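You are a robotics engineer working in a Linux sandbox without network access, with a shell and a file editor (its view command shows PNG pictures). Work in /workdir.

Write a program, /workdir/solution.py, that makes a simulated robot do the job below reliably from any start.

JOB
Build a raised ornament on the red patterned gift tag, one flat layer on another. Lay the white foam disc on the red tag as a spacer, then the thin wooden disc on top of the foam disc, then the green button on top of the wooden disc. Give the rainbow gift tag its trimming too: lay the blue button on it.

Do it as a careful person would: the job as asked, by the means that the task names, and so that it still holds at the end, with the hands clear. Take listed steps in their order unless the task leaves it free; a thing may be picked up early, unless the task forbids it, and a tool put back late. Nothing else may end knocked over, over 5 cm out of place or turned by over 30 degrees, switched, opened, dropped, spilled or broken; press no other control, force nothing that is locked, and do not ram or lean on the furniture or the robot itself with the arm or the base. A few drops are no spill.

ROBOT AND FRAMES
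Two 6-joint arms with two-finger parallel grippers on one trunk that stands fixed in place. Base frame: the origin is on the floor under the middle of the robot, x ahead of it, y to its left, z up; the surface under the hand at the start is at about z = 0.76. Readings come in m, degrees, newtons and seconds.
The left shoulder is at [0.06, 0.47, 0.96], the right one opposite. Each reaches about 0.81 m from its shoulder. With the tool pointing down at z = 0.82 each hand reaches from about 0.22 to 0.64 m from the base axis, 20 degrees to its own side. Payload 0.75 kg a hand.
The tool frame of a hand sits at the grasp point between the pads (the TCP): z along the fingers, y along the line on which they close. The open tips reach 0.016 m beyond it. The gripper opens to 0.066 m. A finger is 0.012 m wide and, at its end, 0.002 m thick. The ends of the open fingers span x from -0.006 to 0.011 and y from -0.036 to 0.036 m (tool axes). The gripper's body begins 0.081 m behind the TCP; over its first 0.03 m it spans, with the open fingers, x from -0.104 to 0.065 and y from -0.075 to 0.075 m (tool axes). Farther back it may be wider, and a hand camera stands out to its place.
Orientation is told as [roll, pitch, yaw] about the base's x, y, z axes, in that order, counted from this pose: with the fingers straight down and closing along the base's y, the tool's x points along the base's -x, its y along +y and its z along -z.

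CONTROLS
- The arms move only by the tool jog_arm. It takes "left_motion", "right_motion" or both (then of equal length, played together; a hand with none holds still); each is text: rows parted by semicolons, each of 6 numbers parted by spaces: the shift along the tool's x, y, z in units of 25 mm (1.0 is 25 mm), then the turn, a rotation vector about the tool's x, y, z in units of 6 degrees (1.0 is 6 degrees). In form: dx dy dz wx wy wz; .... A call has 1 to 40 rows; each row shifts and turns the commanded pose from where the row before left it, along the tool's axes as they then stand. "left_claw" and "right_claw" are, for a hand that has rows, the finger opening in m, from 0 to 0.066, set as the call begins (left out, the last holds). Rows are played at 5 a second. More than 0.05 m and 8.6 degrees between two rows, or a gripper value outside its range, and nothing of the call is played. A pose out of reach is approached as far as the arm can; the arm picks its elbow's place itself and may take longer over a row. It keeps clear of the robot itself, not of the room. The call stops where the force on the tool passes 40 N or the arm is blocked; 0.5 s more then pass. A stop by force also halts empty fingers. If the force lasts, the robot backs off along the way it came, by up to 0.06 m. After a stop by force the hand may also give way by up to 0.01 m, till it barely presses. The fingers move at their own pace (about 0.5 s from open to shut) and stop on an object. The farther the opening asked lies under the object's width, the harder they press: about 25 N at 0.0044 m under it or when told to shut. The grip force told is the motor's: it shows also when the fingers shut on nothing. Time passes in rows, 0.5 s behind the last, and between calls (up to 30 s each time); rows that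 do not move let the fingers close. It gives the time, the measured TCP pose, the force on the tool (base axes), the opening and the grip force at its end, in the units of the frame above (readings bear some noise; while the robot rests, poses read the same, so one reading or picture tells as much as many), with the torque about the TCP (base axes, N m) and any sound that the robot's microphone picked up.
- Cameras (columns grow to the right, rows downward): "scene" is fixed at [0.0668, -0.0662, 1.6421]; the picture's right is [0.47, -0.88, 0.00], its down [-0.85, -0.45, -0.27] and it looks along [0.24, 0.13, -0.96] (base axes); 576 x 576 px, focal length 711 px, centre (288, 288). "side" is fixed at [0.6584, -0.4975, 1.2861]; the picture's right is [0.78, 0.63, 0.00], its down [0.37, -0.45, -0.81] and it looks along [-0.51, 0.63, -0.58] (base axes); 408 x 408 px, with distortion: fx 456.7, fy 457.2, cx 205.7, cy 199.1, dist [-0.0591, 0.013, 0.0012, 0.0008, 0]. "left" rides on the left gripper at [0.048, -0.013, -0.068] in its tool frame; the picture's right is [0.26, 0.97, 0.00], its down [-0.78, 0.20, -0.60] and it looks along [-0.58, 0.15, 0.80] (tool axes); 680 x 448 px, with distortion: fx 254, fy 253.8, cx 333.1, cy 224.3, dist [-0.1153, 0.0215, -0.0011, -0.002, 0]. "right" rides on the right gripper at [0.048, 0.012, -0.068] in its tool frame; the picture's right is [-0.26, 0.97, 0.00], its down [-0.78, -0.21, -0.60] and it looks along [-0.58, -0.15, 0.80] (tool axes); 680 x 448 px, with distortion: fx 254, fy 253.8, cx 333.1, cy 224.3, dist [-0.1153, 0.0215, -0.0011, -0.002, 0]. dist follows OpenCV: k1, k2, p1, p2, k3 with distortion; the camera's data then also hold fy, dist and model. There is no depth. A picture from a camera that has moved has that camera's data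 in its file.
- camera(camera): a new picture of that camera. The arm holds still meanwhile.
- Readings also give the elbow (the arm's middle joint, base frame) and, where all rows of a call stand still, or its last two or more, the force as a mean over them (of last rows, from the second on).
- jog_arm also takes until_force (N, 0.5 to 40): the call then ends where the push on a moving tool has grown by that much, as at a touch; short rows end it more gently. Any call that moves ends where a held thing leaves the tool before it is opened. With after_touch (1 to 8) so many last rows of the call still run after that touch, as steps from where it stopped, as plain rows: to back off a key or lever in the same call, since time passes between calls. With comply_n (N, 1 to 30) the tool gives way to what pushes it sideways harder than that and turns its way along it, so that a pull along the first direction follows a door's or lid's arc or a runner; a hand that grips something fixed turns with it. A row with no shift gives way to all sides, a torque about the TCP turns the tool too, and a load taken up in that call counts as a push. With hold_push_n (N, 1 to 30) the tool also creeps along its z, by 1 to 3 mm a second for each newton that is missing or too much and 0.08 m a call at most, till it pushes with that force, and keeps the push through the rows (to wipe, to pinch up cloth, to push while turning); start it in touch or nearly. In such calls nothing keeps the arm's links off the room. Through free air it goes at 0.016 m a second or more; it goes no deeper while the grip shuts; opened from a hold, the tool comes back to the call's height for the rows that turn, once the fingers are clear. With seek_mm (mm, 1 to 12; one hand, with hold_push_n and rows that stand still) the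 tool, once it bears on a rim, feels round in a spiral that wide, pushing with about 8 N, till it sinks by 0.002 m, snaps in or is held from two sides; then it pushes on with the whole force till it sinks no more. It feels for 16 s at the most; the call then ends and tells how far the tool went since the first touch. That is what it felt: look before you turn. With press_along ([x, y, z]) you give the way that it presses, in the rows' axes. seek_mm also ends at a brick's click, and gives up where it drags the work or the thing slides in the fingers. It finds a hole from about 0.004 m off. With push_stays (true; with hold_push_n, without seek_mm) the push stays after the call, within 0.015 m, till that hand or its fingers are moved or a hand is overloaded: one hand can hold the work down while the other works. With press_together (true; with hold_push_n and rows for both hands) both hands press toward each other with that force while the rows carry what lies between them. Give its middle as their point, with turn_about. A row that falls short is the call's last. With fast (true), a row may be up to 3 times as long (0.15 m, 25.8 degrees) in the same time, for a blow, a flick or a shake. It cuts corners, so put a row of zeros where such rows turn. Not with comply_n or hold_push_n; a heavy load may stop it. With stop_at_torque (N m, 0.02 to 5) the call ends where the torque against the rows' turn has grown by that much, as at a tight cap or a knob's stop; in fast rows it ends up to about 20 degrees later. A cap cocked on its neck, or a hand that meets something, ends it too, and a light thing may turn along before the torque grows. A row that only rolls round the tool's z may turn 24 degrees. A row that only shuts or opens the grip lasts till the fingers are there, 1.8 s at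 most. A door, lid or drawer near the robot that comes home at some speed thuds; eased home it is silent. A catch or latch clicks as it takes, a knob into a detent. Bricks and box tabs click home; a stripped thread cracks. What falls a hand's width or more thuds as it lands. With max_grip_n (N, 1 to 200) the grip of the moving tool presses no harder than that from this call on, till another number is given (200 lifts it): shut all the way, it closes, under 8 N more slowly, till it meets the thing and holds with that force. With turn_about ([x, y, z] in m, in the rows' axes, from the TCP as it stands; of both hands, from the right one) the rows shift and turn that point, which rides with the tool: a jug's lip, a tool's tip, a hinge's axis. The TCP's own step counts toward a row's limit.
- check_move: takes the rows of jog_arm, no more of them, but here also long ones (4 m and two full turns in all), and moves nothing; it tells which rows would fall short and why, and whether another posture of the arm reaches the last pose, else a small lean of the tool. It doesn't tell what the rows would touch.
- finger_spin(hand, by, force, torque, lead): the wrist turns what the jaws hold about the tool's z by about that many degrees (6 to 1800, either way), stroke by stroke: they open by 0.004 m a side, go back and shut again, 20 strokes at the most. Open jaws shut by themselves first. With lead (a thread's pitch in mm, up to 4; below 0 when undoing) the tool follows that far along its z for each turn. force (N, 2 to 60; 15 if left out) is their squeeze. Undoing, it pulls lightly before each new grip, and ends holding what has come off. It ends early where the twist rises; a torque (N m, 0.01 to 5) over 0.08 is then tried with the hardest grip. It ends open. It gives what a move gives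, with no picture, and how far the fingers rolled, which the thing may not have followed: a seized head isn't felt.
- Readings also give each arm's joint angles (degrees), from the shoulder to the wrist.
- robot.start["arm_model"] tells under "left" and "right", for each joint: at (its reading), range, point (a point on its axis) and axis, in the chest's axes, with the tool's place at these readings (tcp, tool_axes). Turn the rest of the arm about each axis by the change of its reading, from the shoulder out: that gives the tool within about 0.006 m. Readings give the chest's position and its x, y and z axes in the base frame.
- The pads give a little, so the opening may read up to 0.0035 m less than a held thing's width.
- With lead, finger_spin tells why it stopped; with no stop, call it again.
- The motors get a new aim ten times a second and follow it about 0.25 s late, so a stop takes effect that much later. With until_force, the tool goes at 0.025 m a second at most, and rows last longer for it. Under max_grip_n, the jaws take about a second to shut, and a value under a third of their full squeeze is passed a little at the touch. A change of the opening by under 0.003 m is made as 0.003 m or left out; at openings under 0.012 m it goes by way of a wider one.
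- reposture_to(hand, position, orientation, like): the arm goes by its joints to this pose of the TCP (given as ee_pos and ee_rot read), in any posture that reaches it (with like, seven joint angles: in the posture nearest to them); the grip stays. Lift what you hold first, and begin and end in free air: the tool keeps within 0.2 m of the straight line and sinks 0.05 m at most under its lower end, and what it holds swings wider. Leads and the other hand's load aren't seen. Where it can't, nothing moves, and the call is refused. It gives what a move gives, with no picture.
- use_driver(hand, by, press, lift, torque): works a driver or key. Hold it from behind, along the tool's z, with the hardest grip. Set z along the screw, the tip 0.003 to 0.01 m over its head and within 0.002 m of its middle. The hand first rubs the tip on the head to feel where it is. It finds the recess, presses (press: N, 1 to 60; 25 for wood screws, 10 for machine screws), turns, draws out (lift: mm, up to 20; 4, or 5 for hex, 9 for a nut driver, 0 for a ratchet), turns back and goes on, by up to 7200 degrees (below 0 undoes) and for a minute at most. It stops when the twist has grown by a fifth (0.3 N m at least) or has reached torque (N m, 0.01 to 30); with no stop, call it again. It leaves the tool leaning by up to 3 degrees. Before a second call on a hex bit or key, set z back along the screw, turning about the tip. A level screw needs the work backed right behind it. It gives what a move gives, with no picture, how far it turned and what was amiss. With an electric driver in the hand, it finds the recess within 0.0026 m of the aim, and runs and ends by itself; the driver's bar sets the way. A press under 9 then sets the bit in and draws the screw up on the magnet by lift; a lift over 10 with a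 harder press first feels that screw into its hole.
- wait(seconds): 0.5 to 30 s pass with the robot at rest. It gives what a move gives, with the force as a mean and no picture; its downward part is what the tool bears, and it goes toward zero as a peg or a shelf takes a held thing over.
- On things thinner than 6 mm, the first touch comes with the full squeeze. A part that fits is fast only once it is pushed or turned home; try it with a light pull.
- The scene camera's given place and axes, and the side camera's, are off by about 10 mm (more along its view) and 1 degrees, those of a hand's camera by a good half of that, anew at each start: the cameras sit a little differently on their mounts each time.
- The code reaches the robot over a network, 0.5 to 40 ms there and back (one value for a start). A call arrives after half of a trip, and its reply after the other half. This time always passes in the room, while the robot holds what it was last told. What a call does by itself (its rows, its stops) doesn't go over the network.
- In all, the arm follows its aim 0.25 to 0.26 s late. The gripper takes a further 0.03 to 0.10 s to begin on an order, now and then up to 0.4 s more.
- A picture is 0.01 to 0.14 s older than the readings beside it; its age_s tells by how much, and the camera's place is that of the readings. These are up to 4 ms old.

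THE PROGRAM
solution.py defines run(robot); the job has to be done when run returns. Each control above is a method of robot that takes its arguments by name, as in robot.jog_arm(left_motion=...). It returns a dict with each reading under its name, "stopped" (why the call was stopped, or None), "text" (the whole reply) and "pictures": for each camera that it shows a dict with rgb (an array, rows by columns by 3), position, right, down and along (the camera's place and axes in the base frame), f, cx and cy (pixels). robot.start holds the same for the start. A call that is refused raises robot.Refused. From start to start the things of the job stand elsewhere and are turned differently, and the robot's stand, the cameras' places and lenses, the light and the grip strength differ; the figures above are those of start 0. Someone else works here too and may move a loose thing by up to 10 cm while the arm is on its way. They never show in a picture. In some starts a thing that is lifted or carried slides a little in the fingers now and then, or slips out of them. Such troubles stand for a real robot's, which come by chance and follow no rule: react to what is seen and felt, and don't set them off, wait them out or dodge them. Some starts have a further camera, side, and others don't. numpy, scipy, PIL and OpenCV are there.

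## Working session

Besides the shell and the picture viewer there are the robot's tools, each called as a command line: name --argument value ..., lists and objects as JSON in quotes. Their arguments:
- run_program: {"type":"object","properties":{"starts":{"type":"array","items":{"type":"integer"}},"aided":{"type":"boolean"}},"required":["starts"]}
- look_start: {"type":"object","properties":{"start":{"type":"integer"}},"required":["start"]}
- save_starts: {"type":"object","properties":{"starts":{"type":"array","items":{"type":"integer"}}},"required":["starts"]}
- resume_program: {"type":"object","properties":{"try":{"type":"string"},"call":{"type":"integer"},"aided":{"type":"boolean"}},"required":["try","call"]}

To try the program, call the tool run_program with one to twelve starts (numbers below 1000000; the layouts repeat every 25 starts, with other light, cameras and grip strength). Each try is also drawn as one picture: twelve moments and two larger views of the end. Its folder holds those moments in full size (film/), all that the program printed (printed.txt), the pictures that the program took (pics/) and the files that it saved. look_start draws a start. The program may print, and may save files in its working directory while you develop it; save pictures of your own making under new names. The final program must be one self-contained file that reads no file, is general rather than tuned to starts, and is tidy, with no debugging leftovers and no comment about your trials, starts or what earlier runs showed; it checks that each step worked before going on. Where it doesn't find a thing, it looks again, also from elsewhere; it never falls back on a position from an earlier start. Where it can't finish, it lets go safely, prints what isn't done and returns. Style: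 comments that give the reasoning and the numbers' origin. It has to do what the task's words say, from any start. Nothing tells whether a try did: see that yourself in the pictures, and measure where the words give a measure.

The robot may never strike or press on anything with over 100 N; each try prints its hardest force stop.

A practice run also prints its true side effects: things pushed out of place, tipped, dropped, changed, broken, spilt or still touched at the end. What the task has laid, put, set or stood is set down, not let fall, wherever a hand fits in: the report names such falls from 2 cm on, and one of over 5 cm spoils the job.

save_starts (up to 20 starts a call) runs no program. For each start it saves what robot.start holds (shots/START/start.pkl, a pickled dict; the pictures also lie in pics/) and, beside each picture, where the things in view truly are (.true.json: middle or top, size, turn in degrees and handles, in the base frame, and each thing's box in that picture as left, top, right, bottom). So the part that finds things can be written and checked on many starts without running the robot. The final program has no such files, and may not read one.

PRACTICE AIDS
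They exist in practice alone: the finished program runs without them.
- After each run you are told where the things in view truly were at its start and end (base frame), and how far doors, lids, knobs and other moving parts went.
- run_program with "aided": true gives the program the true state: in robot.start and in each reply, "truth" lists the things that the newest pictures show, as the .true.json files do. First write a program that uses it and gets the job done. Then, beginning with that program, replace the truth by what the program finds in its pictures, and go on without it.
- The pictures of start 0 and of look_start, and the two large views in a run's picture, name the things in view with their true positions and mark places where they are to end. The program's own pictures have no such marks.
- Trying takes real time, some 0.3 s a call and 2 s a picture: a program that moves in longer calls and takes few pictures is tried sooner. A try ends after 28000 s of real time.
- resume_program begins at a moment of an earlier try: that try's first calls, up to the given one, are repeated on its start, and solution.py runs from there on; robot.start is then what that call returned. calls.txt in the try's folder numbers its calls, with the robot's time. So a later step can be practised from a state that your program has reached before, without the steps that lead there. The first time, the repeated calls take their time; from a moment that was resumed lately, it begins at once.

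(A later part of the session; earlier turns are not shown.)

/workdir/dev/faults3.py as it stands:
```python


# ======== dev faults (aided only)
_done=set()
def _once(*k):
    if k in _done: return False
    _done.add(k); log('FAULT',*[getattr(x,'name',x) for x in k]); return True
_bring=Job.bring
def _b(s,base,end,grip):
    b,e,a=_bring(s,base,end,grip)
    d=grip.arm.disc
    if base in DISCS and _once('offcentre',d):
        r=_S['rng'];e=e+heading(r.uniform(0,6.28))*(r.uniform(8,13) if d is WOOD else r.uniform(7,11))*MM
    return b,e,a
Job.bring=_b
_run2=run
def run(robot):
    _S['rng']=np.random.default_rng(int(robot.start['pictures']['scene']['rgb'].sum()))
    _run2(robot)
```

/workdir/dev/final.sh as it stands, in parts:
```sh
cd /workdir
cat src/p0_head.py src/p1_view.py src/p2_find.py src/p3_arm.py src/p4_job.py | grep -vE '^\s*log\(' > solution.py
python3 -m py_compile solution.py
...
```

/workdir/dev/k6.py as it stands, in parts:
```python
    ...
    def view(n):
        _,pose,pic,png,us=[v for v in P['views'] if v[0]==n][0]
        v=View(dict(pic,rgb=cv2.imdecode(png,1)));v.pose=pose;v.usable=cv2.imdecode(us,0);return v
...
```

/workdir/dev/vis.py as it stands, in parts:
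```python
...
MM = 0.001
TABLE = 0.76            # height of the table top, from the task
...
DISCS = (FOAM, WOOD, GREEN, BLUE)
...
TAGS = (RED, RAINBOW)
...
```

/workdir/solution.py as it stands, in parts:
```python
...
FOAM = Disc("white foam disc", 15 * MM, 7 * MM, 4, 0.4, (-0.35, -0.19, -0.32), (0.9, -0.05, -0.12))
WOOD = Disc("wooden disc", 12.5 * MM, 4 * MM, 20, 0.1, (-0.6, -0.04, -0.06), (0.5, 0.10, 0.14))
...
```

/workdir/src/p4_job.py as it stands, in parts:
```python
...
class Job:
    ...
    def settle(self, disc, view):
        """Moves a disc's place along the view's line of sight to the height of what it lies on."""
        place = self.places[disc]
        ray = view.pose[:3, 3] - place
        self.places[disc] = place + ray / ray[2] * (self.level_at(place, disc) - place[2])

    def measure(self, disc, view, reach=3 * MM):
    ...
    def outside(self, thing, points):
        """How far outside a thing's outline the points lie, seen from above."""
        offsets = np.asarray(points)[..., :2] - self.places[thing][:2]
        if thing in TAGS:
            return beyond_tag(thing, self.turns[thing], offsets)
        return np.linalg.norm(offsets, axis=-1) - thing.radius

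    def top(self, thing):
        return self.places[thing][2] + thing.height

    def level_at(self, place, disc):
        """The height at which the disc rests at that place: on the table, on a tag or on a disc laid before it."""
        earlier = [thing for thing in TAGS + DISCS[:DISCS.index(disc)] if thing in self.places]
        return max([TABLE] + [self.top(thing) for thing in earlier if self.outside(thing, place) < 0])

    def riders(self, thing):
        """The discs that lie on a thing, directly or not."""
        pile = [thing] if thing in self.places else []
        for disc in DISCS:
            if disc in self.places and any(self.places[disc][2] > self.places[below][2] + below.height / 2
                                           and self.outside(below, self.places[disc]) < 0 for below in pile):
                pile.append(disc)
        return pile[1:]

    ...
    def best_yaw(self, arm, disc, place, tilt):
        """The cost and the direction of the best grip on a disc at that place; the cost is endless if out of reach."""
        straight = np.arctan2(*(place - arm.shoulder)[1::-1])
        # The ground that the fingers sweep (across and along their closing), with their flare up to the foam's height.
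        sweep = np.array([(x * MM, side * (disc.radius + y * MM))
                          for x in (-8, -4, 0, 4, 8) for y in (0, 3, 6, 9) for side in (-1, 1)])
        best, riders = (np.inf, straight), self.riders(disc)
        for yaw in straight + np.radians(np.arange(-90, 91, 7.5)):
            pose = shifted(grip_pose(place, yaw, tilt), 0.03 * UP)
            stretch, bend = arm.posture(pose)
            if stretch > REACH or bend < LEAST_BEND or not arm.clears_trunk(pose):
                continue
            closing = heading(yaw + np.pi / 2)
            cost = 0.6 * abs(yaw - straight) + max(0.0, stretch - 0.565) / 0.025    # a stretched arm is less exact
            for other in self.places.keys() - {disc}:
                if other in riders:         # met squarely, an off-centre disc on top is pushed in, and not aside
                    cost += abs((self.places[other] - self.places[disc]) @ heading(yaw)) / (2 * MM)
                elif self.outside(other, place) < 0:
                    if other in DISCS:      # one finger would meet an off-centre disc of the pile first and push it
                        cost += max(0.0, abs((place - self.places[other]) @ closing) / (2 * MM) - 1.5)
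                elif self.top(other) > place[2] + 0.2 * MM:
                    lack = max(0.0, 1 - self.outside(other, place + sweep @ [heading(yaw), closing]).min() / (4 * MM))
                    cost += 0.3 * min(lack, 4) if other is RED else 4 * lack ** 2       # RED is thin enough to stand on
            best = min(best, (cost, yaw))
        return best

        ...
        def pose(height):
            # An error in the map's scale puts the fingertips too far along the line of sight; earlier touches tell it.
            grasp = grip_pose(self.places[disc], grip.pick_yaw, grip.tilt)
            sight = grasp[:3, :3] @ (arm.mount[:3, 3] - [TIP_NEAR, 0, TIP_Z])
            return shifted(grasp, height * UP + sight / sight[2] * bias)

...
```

```bash
cd /workdir; python3 - <<'P'
def sub(f,a,b):
    s=open(f).read();assert s.count(a)==1,(f,a,s.count(a));open(f,'w').write(s.replace(a,b))
f='src/p4_job.py'
sub(f,'''        """Moves a disc's place along the view's line of sight to the height of what it lies on."""
        place = self.places[disc]
        ray = view.pose[:3, 3] - place
        self.places[disc] = place + ray / ray[2] * (self.level_at(place, disc) - place[2])
''','''        """Moves a disc's place along the view's line of sight to the highest level at which something bears it."""
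        place = self.places[disc]
        ray = view.pose[:3, 3] - place
        for level in sorted([TABLE] + [self.top(thing) for thing in self.places], reverse=True):
            self.places[disc] = place + ray / ray[2] * (level - place[2])
            if self.level_at(self.places[disc], disc) == level:
                break
''')
sub(f,'''    def level_at(self, place, disc):
        """The height at which the disc rests at that place: on the table, on a tag or on a disc laid before it."""
        earlier = [thing for thing in TAGS + DISCS[:DISCS.index(disc)] if thing in self.places]
        return max([TABLE] + [self.top(thing) for thing in earlier if self.outside(thing, place) < 0])
''','''    def bears(self, thing, place):
        """One disc that seems to be just beyond another's edge is on it: beside it, it would lie a radius farther."""
        return thing in self.places and self.outside(thing, place) < (3 * MM if thing in DISCS else 0)

    def level_at(self, place, disc):
        """The height at which the disc rests at that place: on the table, on a tag or on a disc laid before it."""
        earlier = TAGS + DISCS[:DISCS.index(disc)]
        return max([TABLE] + [self.top(thing) for thing in earlier if self.bears(thing, place)])
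''')
sub(f,'''        pile = [thing] if thing in self.places else []
        for disc in DISCS:
            if disc in self.places and any(self.places[disc][2] > self.places[below][2] + below.height / 2
                                           and self.outside(below, self.places[disc]) < 0 for below in pile):
                pile.append(disc)
''','''        pile = [thing]
        for disc in DISCS:
            if disc in self.places and any(self.bears(below, self.places[disc]) and self.places[disc][2] >
                                           self.top(below) - below.height / 2 for below in pile):
                pile.append(disc)
''')
sub(f,"                elif self.outside(other, place) < 0:","                elif self.bears(other, place):")
P
sed -n '/def best_yaw/,/return best/p' src/p4_job.py; sed -n '/def survey/,/def look_around/p' src/p4_job.py
```

```text
    def best_yaw(self, arm, disc, place, tilt):
        """The cost and the direction of the best grip on a disc at that place; the cost is endless if out of reach."""
        straight = np.arctan2(*(place - arm.shoulder)[1::-1])
        # The ground that the fingers sweep (across and along their closing), with their flare up to the foam's height.
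        sweep = np.array([(x * MM, side * (disc.radius + y * MM))
                          for x in (-8, -4, 0, 4, 8) for y in (0, 3, 6, 9) for side in (-1, 1)])
        best, riders = (np.inf, straight), self.riders(disc)
        for yaw in straight + np.radians(np.arange(-90, 91, 7.5)):
            pose = shifted(grip_pose(place, yaw, tilt), 0.03 * UP)
            stretch, bend = arm.posture(pose)
            if stretch > REACH or bend < LEAST_BEND or not arm.clears_trunk(pose):
                continue
            closing = heading(yaw + np.pi / 2)
            cost = 0.6 * abs(yaw - straight) + max(0.0, stretch - 0.565) / 0.025    # a stretched arm is less exact
            for other in self.places.keys() - {disc}:
                if other in riders:         # met squarely, an off-centre disc on top is pushed in, and not aside
                    cost += abs((self.places[other] - self.places[disc]) @ heading(yaw)) / (2 * MM)
                elif self.bears(other, place):
                    if other in DISCS:      # one finger would meet an off-centre disc of the pile first and push it
                        cost += max(0.0, abs((place - self.places[other]) @ closing) / (2 * MM) - 1.5)
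                elif self.top(other) > place[2] + 0.2 * MM:
                    lack = max(0.0, 1 - self.outside(other, place + sweep @ [heading(yaw), closing]).min() / (4 * MM))
                    cost += 0.3 * min(lack, 4) if other is RED else 4 * lack ** 2       # RED is thin enough to stand on
            best = min(best, (cost, yaw))
        return best
    def survey(self):
        """With both hands out of the way, finds all things anew and checks that what was laid still lies right."""
        for arm in self.arms:
            self.park(arm)
        self.map.view = self.scene_view()
        for thing in TAGS + DISCS[::-1]:    # from the top down, as a disc is sought under the one that goes on it
            self.locate(thing, [self.map.view])
        self.restack()

    def restack(self):
        """Puts the discs at the heights of what is now known to be under them; one seen off its base isn't laid."""
        for disc, base in BASES.items():
            if disc in self.places:
                self.settle(disc, self.map.view)
                if base in self.places and not self.rests_on(disc, base, 2 * MM):       # the scatter from afar
                    self.laid.discard(disc)

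    def look_around(self, thing):
```

```bash
cd /workdir; python3 - <<'P'
def sub(f,a,b):
    s=open(f).read();assert s.count(a)==1,(f,a,s.count(a));open(f,'w').write(s.replace(a,b))
f='src/p4_job.py'
sub(f,'''        earlier = TAGS + DISCS[:DISCS.index(disc)]
''','''        earlier = set(TAGS + DISCS[:DISCS.index(disc)])
        if WOOD in earlier and WOOD in self.riders(FOAM):   # it leaves too little of the foam bare to lie on
            earlier.remove(FOAM)
''')
P
sh dev/build.sh; cat dev/faults3.py >> solution.py; python3 -m py_compile solution.py
```

```text
(no output)
```

run_program --starts '[23,22,31001,31107,31210,31311,31412,31519]' --aided true

```text
start 23: the program ran to its end; ended at 330 s after 215 calls; force stops 0; side effects: none; picture: runs/031_start23/film.png
truly, at the start (base frame, m): spare dauber foam middle [0.501, -0.118, 0.763], turned 6.0 degrees; red gift tag middle [0.369, -0.123, 0.76], turned -73.0 degrees; wooden disc middle [0.417, -0.033, 0.762], turned -138.0 degrees; green button middle [0.482, -0.214, 0.761], turned -97.0 degrees; blue button middle [0.396, 0.116, 0.761], turned -81.0 degrees; rainbow gift tag middle [0.45, 0.235, 0.761], turned -30.0 degrees; gem picker pen middle [0.611, -0.26, 0.765], turned 83.0 degrees; tweezer leg middle [0.621, -0.313, 0.764], turned to -0.0 degrees (shut 0.0, open 5.0); steel tweezers middle [0.612, -0.318, 0.764], turned 177.0 degrees
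truly, at the end (base frame, m): spare dauber foam middle [0.369, -0.123, 0.764], turned 7.0 degrees; red gift tag middle [0.37, -0.123, 0.76], turned -73.0 degrees; wooden disc middle [0.37, -0.123, 0.769], turned -116.0 degrees; green button middle [0.371, -0.128, 0.773], turned -81.0 degrees; blue button middle [0.447, 0.237, 0.764], turned -66.0 degrees; rainbow gift tag middle [0.45, 0.235, 0.761], turned -30.0 degrees; green blank tag middle [0.605, 0.462, 0.76], turned -96.0 degrees; blue blank tag middle [0.61, 0.538, 0.76], turned -85.0 degrees; steel tweezers middle [0.612, -0.318, 0.764], turned 177.0 degrees; tweezer leg middle [0.621, -0.313, 0.764], turned to -0.0 degrees (shut 0.0, open 5.0); gem picker pen middle [0.611, -0.26, 0.765], turned 83.0 degrees; gold gem box lid middle [0.723, -0.375, 0.776], turned to -0.0 degrees (shut 0.0, open 150.0); gold gem box middle [0.725, -0.375, 0.768], turned -104.0 degrees; embossing folder lid middle [0.639, -0.704, 0.798], turned to -0.0 degrees (shut 0.0, open 115.0); pink ink pad lid middle [0.735, 0.51, 0.774], turned -86.0 degrees; press bed middle [0.64, -0.705, 0.791], slid to 0.0 (shut 0.0, open 0.21)
truly, parts that move: tweezer leg turns from 0 (shut) to 5 (open) degrees: -0 at the start, -0 to -0 on the way, -0 at the end; gold gem box lid turns from 0 (shut) to 150 (open) degrees: -0 at the start, -0 to -0 on the way, -0 at the end; embossing folder lid turns from 0 (shut) to 115 (open) degrees: -0 at the start, -0 to -0 on the way, -0 at the end; press bed slides from 0 (shut) to 210 (open) mm: 0 at the start, 0 to 0 on the way, 0 at the end
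cpu 55 s

start 22: the program ran to its end; ended at 399 s after 253 calls; force stops 0; side effects: none; picture: runs/031_start22/film.png
truly, at the start (base frame, m): spare dauber foam middle [0.447, -0.126, 0.763], turned -134.0 degrees; red gift tag middle [0.416, -0.043, 0.76], turned -103.0 degrees; wooden disc middle [0.503, 0.049, 0.762], turned -79.0 degrees; green button middle [0.5, -0.073, 0.761], turned -103.0 degrees; blue button middle [0.497, 0.195, 0.761], turned 171.0 degrees; rainbow gift tag middle [0.312, 0.126, 0.761], turned 75.0 degrees; craft mat middle [0.715, 0.0, 0.761], turned -90.0 degrees; green blank tag middle [0.605, 0.462, 0.76], turned -96.0 degrees; white blank tag middle [0.755, 0.268, 0.76], turned -87.0 degrees; clear mounting tape middle [0.776, 0.199, 0.765], turned -90.0 degrees; vellum backing middle [0.77, 0.11, 0.762], turned -90.0 degrees
truly, at the end (base frame, m): spare dauber foam middle [0.422, -0.042, 0.764], turned -115.0 degrees; red gift tag middle [0.416, -0.043, 0.76], turned -103.0 degrees; wooden disc middle [0.421, -0.041, 0.769], turned -90.0 degrees; green button middle [0.421, -0.041, 0.773], turned -91.0 degrees; blue button middle [0.313, 0.127, 0.764], turned 148.0 degrees; rainbow gift tag middle [0.313, 0.126, 0.761], turned 75.0 degrees; steel tweezers middle [0.612, -0.318, 0.764], turned 177.0 degrees; tweezer leg middle [0.621, -0.313, 0.764], turned to -0.0 degrees (shut 0.0, open 5.0); gem picker pen middle [0.611, -0.26, 0.765], turned 83.0 degrees; gold gem box lid middle [0.723, -0.375, 0.776], turned to -0.0 degrees (shut 0.0, open 150.0); gold gem box middle [0.725, -0.375, 0.768], turned -104.0 degrees; embossing folder lid middle [0.639, -0.704, 0.798], turned to -0.0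 degrees (shut 0.0, open 115.0); press bed middle [0.64, -0.705, 0.791], slid to 0.0 (shut 0.0, open 0.21); glue cap middle [0.715, -0.24, 0.77], turned -90.0 degrees
truly, parts that move: tweezer leg turns from 0 (shut) to 5 (open) degrees: -0 at the start, -0 to -0 on the way, -0 at the end; gold gem box lid turns from 0 (shut) to 150 (open) degrees: -0 at the start, -0 to -0 on the way, -0 at the end; embossing folder lid turns from 0 (shut) to 115 (open) degrees: -0 at the start, -0 to -0 on the way, -0 at the end; press bed slides from 0 (shut) to 210 (open) mm: 0 at the start, 0 to 0 on the way, 0 at the end
cpu 56 s

start 31001: the program ran to its end; ended at 438 s after 274 calls; force stops 0; side effects: none; picture: runs/031_start31001/film.png
truly, at the start (base frame, m): spare dauber foam middle [0.347, -0.129, 0.763], turned 45.0 degrees; red gift tag middle [0.388, -0.039, 0.76], turned -75.0 degrees; wooden disc middle [0.454, 0.029, 0.762], turned -105.0 degrees; green button middle [0.374, -0.167, 0.761], turned -53.0 degrees; blue button middle [0.408, 0.135, 0.761], turned 120.0 degrees; rainbow gift tag middle [0.307, 0.16, 0.761], turned -170.0 degrees; gem picker pen middle [0.561, -0.31, 0.765], turned 83.0 degrees; green blank tag middle [0.555, 0.412, 0.76], turned -96.0 degrees; craft mat middle [0.665, -0.05, 0.761], turned -90.0 degrees; tweezer leg middle [0.571, -0.363, 0.764], turned to -0.0 degrees (shut 0.0, open 5.0)
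truly, at the end (base frame, m): spare dauber foam middle [0.387, -0.046, 0.764], turned 45.0 degrees; red gift tag middle [0.389, -0.039, 0.76], turned -75.0 degrees; wooden disc middle [0.387, -0.046, 0.769], turned -112.0 degrees; green button middle [0.385, -0.046, 0.773], turned -60.0 degrees; blue button middle [0.308, 0.161, 0.764], turned 113.0 degrees; rainbow gift tag middle [0.307, 0.16, 0.761], turned -170.0 degrees; green blank tag middle [0.555, 0.412, 0.76], turned -96.0 degrees; blue blank tag middle [0.56, 0.488, 0.76], turned -85.0 degrees; steel tweezers middle [0.562, -0.368, 0.764], turned 177.0 degrees; tweezer leg middle [0.571, -0.363, 0.764], turned to -0.0 degrees (shut 0.0, open 5.0); gem picker pen middle [0.561, -0.31, 0.765], turned 83.0 degrees; gold gem box lid middle [0.673, -0.425, 0.776], turned to -0.0 degrees (shut 0.0, open 150.0); gold gem box middle [0.675, -0.425, 0.768], turned -104.0 degrees; glue cap middle [0.665, -0.29, 0.77], turned -90.0 degrees; brown blank tag middle [0.708, 0.368, 0.76], turned -88.0 degrees; cream blank tag middle [0.7, 0.292, 0.76], turned -94.0 degrees
truly, parts that move: tweezer leg turns from 0 (shut) to 5 (open) degrees: -0 at the start, -0 to -0 on the way, -0 at the end; gold gem box lid turns from 0 (shut) to 150 (open) degrees: -0 at the start, -0 to -0 on the way, -0 at the end; silver gem box lid turns from 0 (shut) to 150 (open) degrees: -0 at the start, -0 to -0 on the way, -0 at the end
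cpu 62 s

start 31107: the program ran to its end; ended at 400 s after 268 calls; force stops 0; side effects: none; picture: runs/031_start31107/film.png
truly, at the start (base frame, m): spare dauber foam middle [0.336, -0.043, 0.763], turned 151.0 degrees; red gift tag middle [0.364, -0.166, 0.76], turned 38.0 degrees; wooden disc middle [0.406, -0.073, 0.762], turned 116.0 degrees; green button middle [0.447, -0.198, 0.761], turned 40.0 degrees; blue button middle [0.422, -0.041, 0.761], turned -119.0 degrees; rainbow gift tag middle [0.366, 0.045, 0.761], turned -46.0 degrees; gem picker pen middle [0.561, -0.31, 0.765], turned 83.0 degrees; tweezer leg middle [0.571, -0.363, 0.764], turned to -0.0 degrees (shut 0.0, open 5.0); steel tweezers middle [0.562, -0.368, 0.764], turned 177.0 degrees; glue cap middle [0.665, -0.29, 0.77], turned -90.0 degrees; gold gem box lid middle [0.673, -0.425, 0.776], turned to -0.0 degrees (shut 0.0, open 150.0); gold gem box middle [0.675, -0.425, 0.768], turned -104.0 degrees; triangular gem tray middle [0.735, -0.343, 0.764], turned -78.0 degrees; gold glitter word middle [0.72, -0.2, 0.763], turned -90.0 degrees; craft mat middle [0.665, -0.05, 0.761], turned -90.0 degrees; silver gem box lid middle [0.743, -0.428, 0.776], turned to -0.0 degrees (shut 0.0, open 150.0)
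truly, at the end (base frame, m): spare dauber foam middle [0.365, -0.169, 0.764], turned 135.0 degrees; red gift tag middle [0.364, -0.167, 0.76], turned 38.0 degrees; wooden disc middle [0.365, -0.168, 0.769], turned 109.0 degrees; green button middle [0.365, -0.168, 0.773], turned 78.0 degrees; blue button middle [0.365, 0.045, 0.764], turned -108.0 degrees; rainbow gift tag middle [0.366, 0.045, 0.761], turned -46.0 degrees; green blank tag middle [0.555, 0.412, 0.76], turned -96.0 degrees; steel tweezers middle [0.562, -0.368, 0.764], turned 177.0 degrees; tweezer leg middle [0.571, -0.363, 0.764], turned to -0.0 degrees (shut 0.0, open 5.0); gem picker pen middle [0.561, -0.31, 0.765], turned 83.0 degrees; gold gem box lid middle [0.673, -0.425, 0.776], turned to -0.0 degrees (shut 0.0, open 150.0); gold gem box middle [0.675, -0.425, 0.768], turned -104.0 degrees; pink ink pad lid middle [0.685, 0.46, 0.774], turned -86.0 degrees; pink ink pad middle [0.685, 0.46, 0.767], turned -86.0 degrees; glue cap middle [0.665, -0.29, 0.77], turned -90.0 degrees; brown blank tag middle [0.708, 0.368, 0.76], turned -88.0 degrees
truly, parts that move: tweezer leg turns from 0 (shut) to 5 (open) degrees: -0 at the start, -0 to -0 on the way, -0 at the end; gold gem box lid turns from 0 (shut) to 150 (open) degrees: -0 at the start, -0 to -0 on the way, -0 at the end; silver gem box lid turns from 0 (shut) to 150 (open) degrees: -0 at the start, -0 to -0 on the way, -0 at the end
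cpu 60 s

start 31210: the program ran to its end; ended at 365 s after 243 calls; force stops 0; side effects: none; picture: runs/031_start31210/film.png
truly, at the start (base frame, m): spare dauber foam middle [0.428, -0.001, 0.763], turned 166.0 degrees; red gift tag middle [0.326, -0.063, 0.76], turned -168.0 degrees; wooden disc middle [0.459, -0.1, 0.762], turned 43.0 degrees; green button middle [0.407, -0.181, 0.761], turned 110.0 degrees; blue button middle [0.397, 0.2, 0.761], turned -83.0 degrees; rainbow gift tag middle [0.398, 0.12, 0.761], turned -102.0 degrees; gem picker pen middle [0.561, -0.31, 0.765], turned 83.0 degrees; tweezer leg middle [0.571, -0.363, 0.764], turned to -0.0 degrees (shut 0.0, open 5.0); craft mat middle [0.665, -0.05, 0.761], turned -90.0 degrees; steel tweezers middle [0.562, -0.368, 0.764], turned 177.0 degrees; vellum backing middle [0.72, 0.06, 0.762], turned -90.0 degrees; glue cap middle [0.665, -0.29, 0.77], turned -90.0 degrees
truly, at the end (base frame, m): spare dauber foam middle [0.324, -0.063, 0.764], turned 171.0 degrees; red gift tag middle [0.326, -0.063, 0.76], turned -168.0 degrees; wooden disc middle [0.324, -0.063, 0.769], turned 59.0 degrees; green button middle [0.321, -0.066, 0.773], turned 129.0 degrees; blue button middle [0.399, 0.123, 0.764], turned -91.0 degrees; rainbow gift tag middle [0.398, 0.12, 0.761], turned -102.0 degrees; green blank tag middle [0.555, 0.412, 0.76], turned -96.0 degrees; blue blank tag middle [0.56, 0.488, 0.76], turned -85.0 degrees; steel tweezers middle [0.562, -0.368, 0.764], turned 177.0 degrees; tweezer leg middle [0.571, -0.363, 0.764], turned to -0.0 degrees (shut 0.0, open 5.0); gem picker pen middle [0.561, -0.31, 0.765], turned 83.0 degrees; gold gem box lid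 middle [0.673, -0.425, 0.776], turned to -0.0 degrees (shut 0.0, open 150.0); embossing heat tool middle [0.559, 0.687, 0.787], turned -82.0 degrees; gold gem box middle [0.675, -0.425, 0.768], turned -104.0 degrees; glue cap middle [0.665, -0.29, 0.77], turned -90.0 degrees; brown blank tag middle [0.708, 0.368, 0.76], turned -88.0 degrees
truly, parts that move: tweezer leg turns from 0 (shut) to 5 (open) degrees: -0 at the start, -0 to -0 on the way, -0 at the end; gold gem box lid turns from 0 (shut) to 150 (open) degrees: -0 at the start, -0 to -0 on the way, -0 at the end
cpu 51 s

start 31311: the program ran to its end; ended at 398 s after 252 calls; force stops 0; side effects: none; picture: runs/031_start31311/film.png
truly, at the start (base frame, m): spare dauber foam middle [0.46, -0.063, 0.763], turned 84.0 degrees; red gift tag middle [0.292, -0.079, 0.76], turned 97.0 degrees; wooden disc middle [0.39, 0.0, 0.762], turned 122.0 degrees; green button middle [0.397, -0.219, 0.761], turned -19.0 degrees; blue button middle [0.434, 0.031, 0.761], turned 64.0 degrees; rainbow gift tag middle [0.252, 0.03, 0.761], turned 95.0 degrees; gem picker pen middle [0.561, -0.31, 0.765], turned 83.0 degrees; tweezer leg middle [0.571, -0.363, 0.764], turned to -0.0 degrees (shut 0.0, open 5.0); steel tweezers middle [0.562, -0.368, 0.764], turned 177.0 degrees; glue cap middle [0.665, -0.29, 0.77], turned -90.0 degrees; craft mat middle [0.665, -0.05, 0.761], turned -90.0 degrees; gold glitter word middle [0.72, -0.2, 0.763], turned -90.0 degrees; craft glue bottle middle [0.724, -0.08, 0.774], turned -90.0 degrees; gold gem box lid middle [0.673, -0.425, 0.776], turned to -0.0 degrees (shut 0.0, open 150.0); gold gem box middle [0.675, -0.425, 0.768], turned -104.0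 degrees; green blank tag middle [0.555, 0.412, 0.76], turned -96.0 degrees
truly, at the end (base frame, m): spare dauber foam middle [0.293, -0.08, 0.764], turned 105.0 degrees; red gift tag middle [0.293, -0.079, 0.76], turned 98.0 degrees; wooden disc middle [0.292, -0.081, 0.769], turned 126.0 degrees; green button middle [0.293, -0.082, 0.773], turned -6.0 degrees; blue button middle [0.254, 0.028, 0.764], turned 45.0 degrees; rainbow gift tag middle [0.252, 0.03, 0.761], turned 95.0 degrees; green blank tag middle [0.555, 0.412, 0.76], turned -96.0 degrees; blue blank tag middle [0.56, 0.488, 0.76], turned -85.0 degrees; steel tweezers middle [0.562, -0.368, 0.764], turned 177.0 degrees; tweezer leg middle [0.571, -0.363, 0.764], turned to -0.0 degrees (shut 0.0, open 5.0); gem picker pen middle [0.561, -0.31, 0.765], turned 83.0 degrees; gold gem box lid middle [0.673, -0.425, 0.776], turned to -0.0 degrees (shut 0.0, open 150.0); gold gem box middle [0.675, -0.425, 0.768], turned -104.0 degrees; glue cap middle [0.665, -0.29, 0.77], turned -90.0 degrees; cream blank tag middle [0.7, 0.292, 0.76], turned -94.0 degrees; triangular gem tray middle [0.735, -0.343, 0.764], turned -78.0 degrees
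truly, parts that move: tweezer leg turns from 0 (shut) to 5 (open) degrees: -0 at the start, -0 to -0 on the way, -0 at the end; gold gem box lid turns from 0 (shut) to 150 (open) degrees: -0 at the start, -0 to -0 on the way, -0 at the end; embossing folder lid turns from 0 (shut) to 115 (open) degrees: -0 at the start, -0 to -0 on the way, -0 at the end; press bed slides from 0 (shut) to 210 (open) mm: 0 at the start, 0 to 0 on the way, 0 at the end; hole punch lever turns from 0 (shut) to 21 (open) degrees: -0 at the start, -0 to -0 on the way, -0 at the end; silver gem box lid turns from 0 (shut) to 150 (open) degrees: -0 at the start, -0 to -0 on the way, -0 at the end
cpu 60 s

start 31412: the program ran to its end; ended at 483 s after 314 calls; force stops 0; side effects: none; picture: runs/031_start31412/film.png
truly, at the start (base frame, m): spare dauber foam middle [0.448, -0.114, 0.763], turned 86.0 degrees; red gift tag middle [0.255, 0.001, 0.76], turned -159.0 degrees; wooden disc middle [0.455, -0.01, 0.762], turned 30.0 degrees; green button middle [0.35, -0.147, 0.761], turned -113.0 degrees; blue button middle [0.35, 0.041, 0.761], turned -14.0 degrees; rainbow gift tag middle [0.434, 0.11, 0.761], turned 138.0 degrees; gem picker pen middle [0.562, -0.259, 0.765], turned 83.0 degrees; tweezer leg middle [0.571, -0.313, 0.764], turned to -0.0 degrees (shut 0.0, open 5.0); steel tweezers middle [0.562, -0.317, 0.764], turned 177.0 degrees; green blank tag middle [0.555, 0.462, 0.76], turned -96.0 degrees; craft mat middle [0.665, 0.0, 0.761], turned -90.0 degrees; white blank tag middle [0.705, 0.268, 0.76], turned -87.0 degrees; clear mounting tape middle [0.726, 0.199, 0.765], turned -90.0 degrees; vellum backing middle [0.72, 0.11, 0.762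], turned -90.0 degrees; cream blank tag middle [0.7, 0.342, 0.76], turned -94.0 degrees; glue cap middle [0.665, -0.24, 0.77], turned -90.0 degrees
truly, at the end (base frame, m): spare dauber foam middle [0.257, 0.0, 0.764], turned 111.0 degrees; red gift tag middle [0.255, 0.002, 0.76], turned -159.0 degrees; wooden disc middle [0.257, 0.001, 0.769], turned 46.0 degrees; green button middle [0.257, 0.003, 0.773], turned -94.0 degrees; blue button middle [0.436, 0.111, 0.764], turned -2.0 degrees; rainbow gift tag middle [0.434, 0.11, 0.761], turned 138.0 degrees; steel tweezers middle [0.562, -0.317, 0.764], turned 177.0 degrees; tweezer leg middle [0.571, -0.313, 0.764], turned to -0.0 degrees (shut 0.0, open 5.0); gem picker pen middle [0.562, -0.259, 0.765], turned 83.0 degrees; gold gem box lid middle [0.673, -0.375, 0.776], turned to -0.0 degrees (shut 0.0, open 150.0); gold gem box middle [0.675, -0.375, 0.768], turned -104.0 degrees; embossing folder lid middle [0.589, -0.704, 0.798], turned to -0.0 degrees (shut 0.0, open 115.0); press bed middle [0.59, -0.705, 0.791], slid to 0.0 (shut 0.0, open 0.21); brown blank tag middle [0.708, 0.418, 0.76], turned -88.0 degrees; cream blank tag middle [0.7, 0.342, 0.76], turned -94.0 degrees; glue cap middle [0.665, -0.24, 0.77], turned -90.0 degrees
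truly, parts that move: tweezer leg turns from 0 (shut) to 5 (open) degrees: -0 at the start, -0 to -0 on the way, -0 at the end; gold gem box lid turns from 0 (shut) to 150 (open) degrees: -0 at the start, -0 to -0 on the way, -0 at the end; embossing folder lid turns from 0 (shut) to 115 (open) degrees: -0 at the start, -0 to -0 on the way, -0 at the end; press bed slides from 0 (shut) to 210 (open) mm: 0 at the start, 0 to 0 on the way, 0 at the end; silver gem box lid turns from 0 (shut) to 150 (open) degrees: -0 at the start, -0 to -0 on the way, -0 at the end; hole punch lever turns from 0 (shut) to 21 (open) degrees: -0 at the start, -0 to -0 on the way, -0 at the end
cpu 59 s

start 31519: the program ran to its end; ended at 376 s after 239 calls; force stops 0; side effects: none; picture: runs/031_start31519/film.png
truly, at the start (base frame, m): spare dauber foam middle [0.442, -0.15, 0.763], turned 23.0 degrees; red gift tag middle [0.318, 0.008, 0.76], turned 4.0 degrees; wooden disc middle [0.441, -0.077, 0.762], turned 33.0 degrees; green button middle [0.497, 0.044, 0.761], turned -83.0 degrees; blue button middle [0.444, 0.056, 0.761], turned -34.0 degrees; rainbow gift tag middle [0.457, 0.197, 0.761], turned 176.0 degrees; gem picker pen middle [0.611, -0.26, 0.765], turned 83.0 degrees; tweezer leg middle [0.621, -0.313, 0.764], turned to -0.0 degrees (shut 0.0, open 5.0); steel tweezers middle [0.612, -0.318, 0.764], turned 177.0 degrees; craft mat middle [0.715, 0.0, 0.761], turned -90.0 degrees; glue cap middle [0.715, -0.24, 0.77], turned -90.0 degrees; white blank tag middle [0.755, 0.268, 0.76], turned -87.0 degrees; green blank tag middle [0.605, 0.462, 0.76], turned -96.0 degrees; vellum backing middle [0.77, 0.11, 0.762], turned -90.0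 degrees; clear mounting tape middle [0.776, 0.199, 0.765], turned -90.0 degrees; craft glue bottle middle [0.774, -0.03, 0.774], turned -90.0 degrees
truly, at the end (base frame, m): spare dauber foam middle [0.319, 0.009, 0.764], turned 37.0 degrees; red gift tag middle [0.318, 0.008, 0.76], turned 4.0 degrees; wooden disc middle [0.32, 0.009, 0.769], turned 51.0 degrees; green button middle [0.321, 0.01, 0.773], turned -100.0 degrees; blue button middle [0.453, 0.2, 0.764], turned -21.0 degrees; rainbow gift tag middle [0.457, 0.197, 0.761], turned 176.0 degrees; green blank tag middle [0.605, 0.462, 0.76], turned -96.0 degrees; steel tweezers middle [0.612, -0.318, 0.764], turned 177.0 degrees; tweezer leg middle [0.621, -0.313, 0.764], turned to -0.0 degrees (shut 0.0, open 5.0); gem picker pen middle [0.611, -0.26, 0.765], turned 83.0 degrees; gold gem box lid middle [0.723, -0.375, 0.776], turned to -0.0 degrees (shut 0.0, open 150.0); gold gem box middle [0.725, -0.375, 0.768], turned -104.0 degrees; embossing folder lid middle [0.639, -0.704, 0.798], turned to -0.0 degrees (shut 0.0, open 115.0); pink ink pad lid middle [0.735, 0.51, 0.774], turned -86.0 degrees; press bed middle [0.64, -0.705, 0.791], slid to 0.0 (shut 0.0, open 0.21); pink ink pad middle [0.735, 0.51, 0.767], turned -86.0 degrees
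truly, parts that move: tweezer leg turns from 0 (shut) to 5 (open) degrees: -0 at the start, -0 to -0 on the way, -0 at the end; gold gem box lid turns from 0 (shut) to 150 (open) degrees: -0 at the start, -0 to -0 on the way, -0 at the end; embossing folder lid turns from 0 (shut) to 115 (open) degrees: -0 at the start, -0 to -0 on the way, -0 at the end; press bed slides from 0 (shut) to 210 (open) mm: 0 at the start, 0 to 0 on the way, 0 at the end
cpu 57 s
```

```bash
cd /workdir && cat dev/final.sh && sh dev/final.sh && wc solution.py
```

```text
cd /workdir
cat src/p0_head.py src/p1_view.py src/p2_find.py src/p3_arm.py src/p4_job.py | grep -vE '^\s*log\(' > solution.py
python3 -m py_compile solution.py
awk 'length>120 {print "long: "FNR": "length}' solution.py
python3 - <<'P'
import ast,re,collections
s=open('solution.py').read();t=ast.parse(s)
defs=set()
for n in ast.walk(t):
    if isinstance(n,(ast.FunctionDef,ast.ClassDef)): defs.add(n.name)
    if isinstance(n,ast.Name) and isinstance(n.ctx,ast.Store): defs.add(n.id)
    if isinstance(n,ast.Attribute) and isinstance(n.ctx,ast.Store): defs.add(n.attr)
    if isinstance(n,ast.arg): defs.add(n.arg)
    if isinstance(n,ast.alias): defs.add(n.asname or n.name)
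uses=collections.Counter()
for n in ast.walk(t):
    if isinstance(n,ast.Name) and isinstance(n.ctx,ast.Load): uses[n.id]+=1
    if isinstance(n,ast.Attribute) and isinstance(n.ctx,ast.Load): uses[n.attr]+=1
print('unused',sorted(d for d in defs if not uses[d]))
import builtins
print('undefined',sorted({n.id for n in ast.walk(t) if isinstance(n,ast.Name) and isinstance(n.ctx,ast.Load)}-defs-set(dir(builtins))-{'trouble'}))
for f in ast.walk(t):
    if isinstance(f,ast.FunctionDef):
        st={n.id for n in ast.walk(f) if isinstance(n,ast.Name) and isinstance(n.ctx,ast.Store)}|{a.arg for a in f.args.args}
        ld={n.id for n in ast.walk(f) if isinstance(n,ast.Name) and isinstance(n.ctx,ast.Load)}
        if st-ld-{'_'}: print('local unused',f.name,st-ld-{'_'})
print(len(s.splitlines()),'lines', re.findall(r'truth|open\(|log\(|show\(',s))
P
unused ['_', '__init__', 'run']
undefined []
1288 lines ['log(', 'log(']
 1288  8666 66851 solution.py
```

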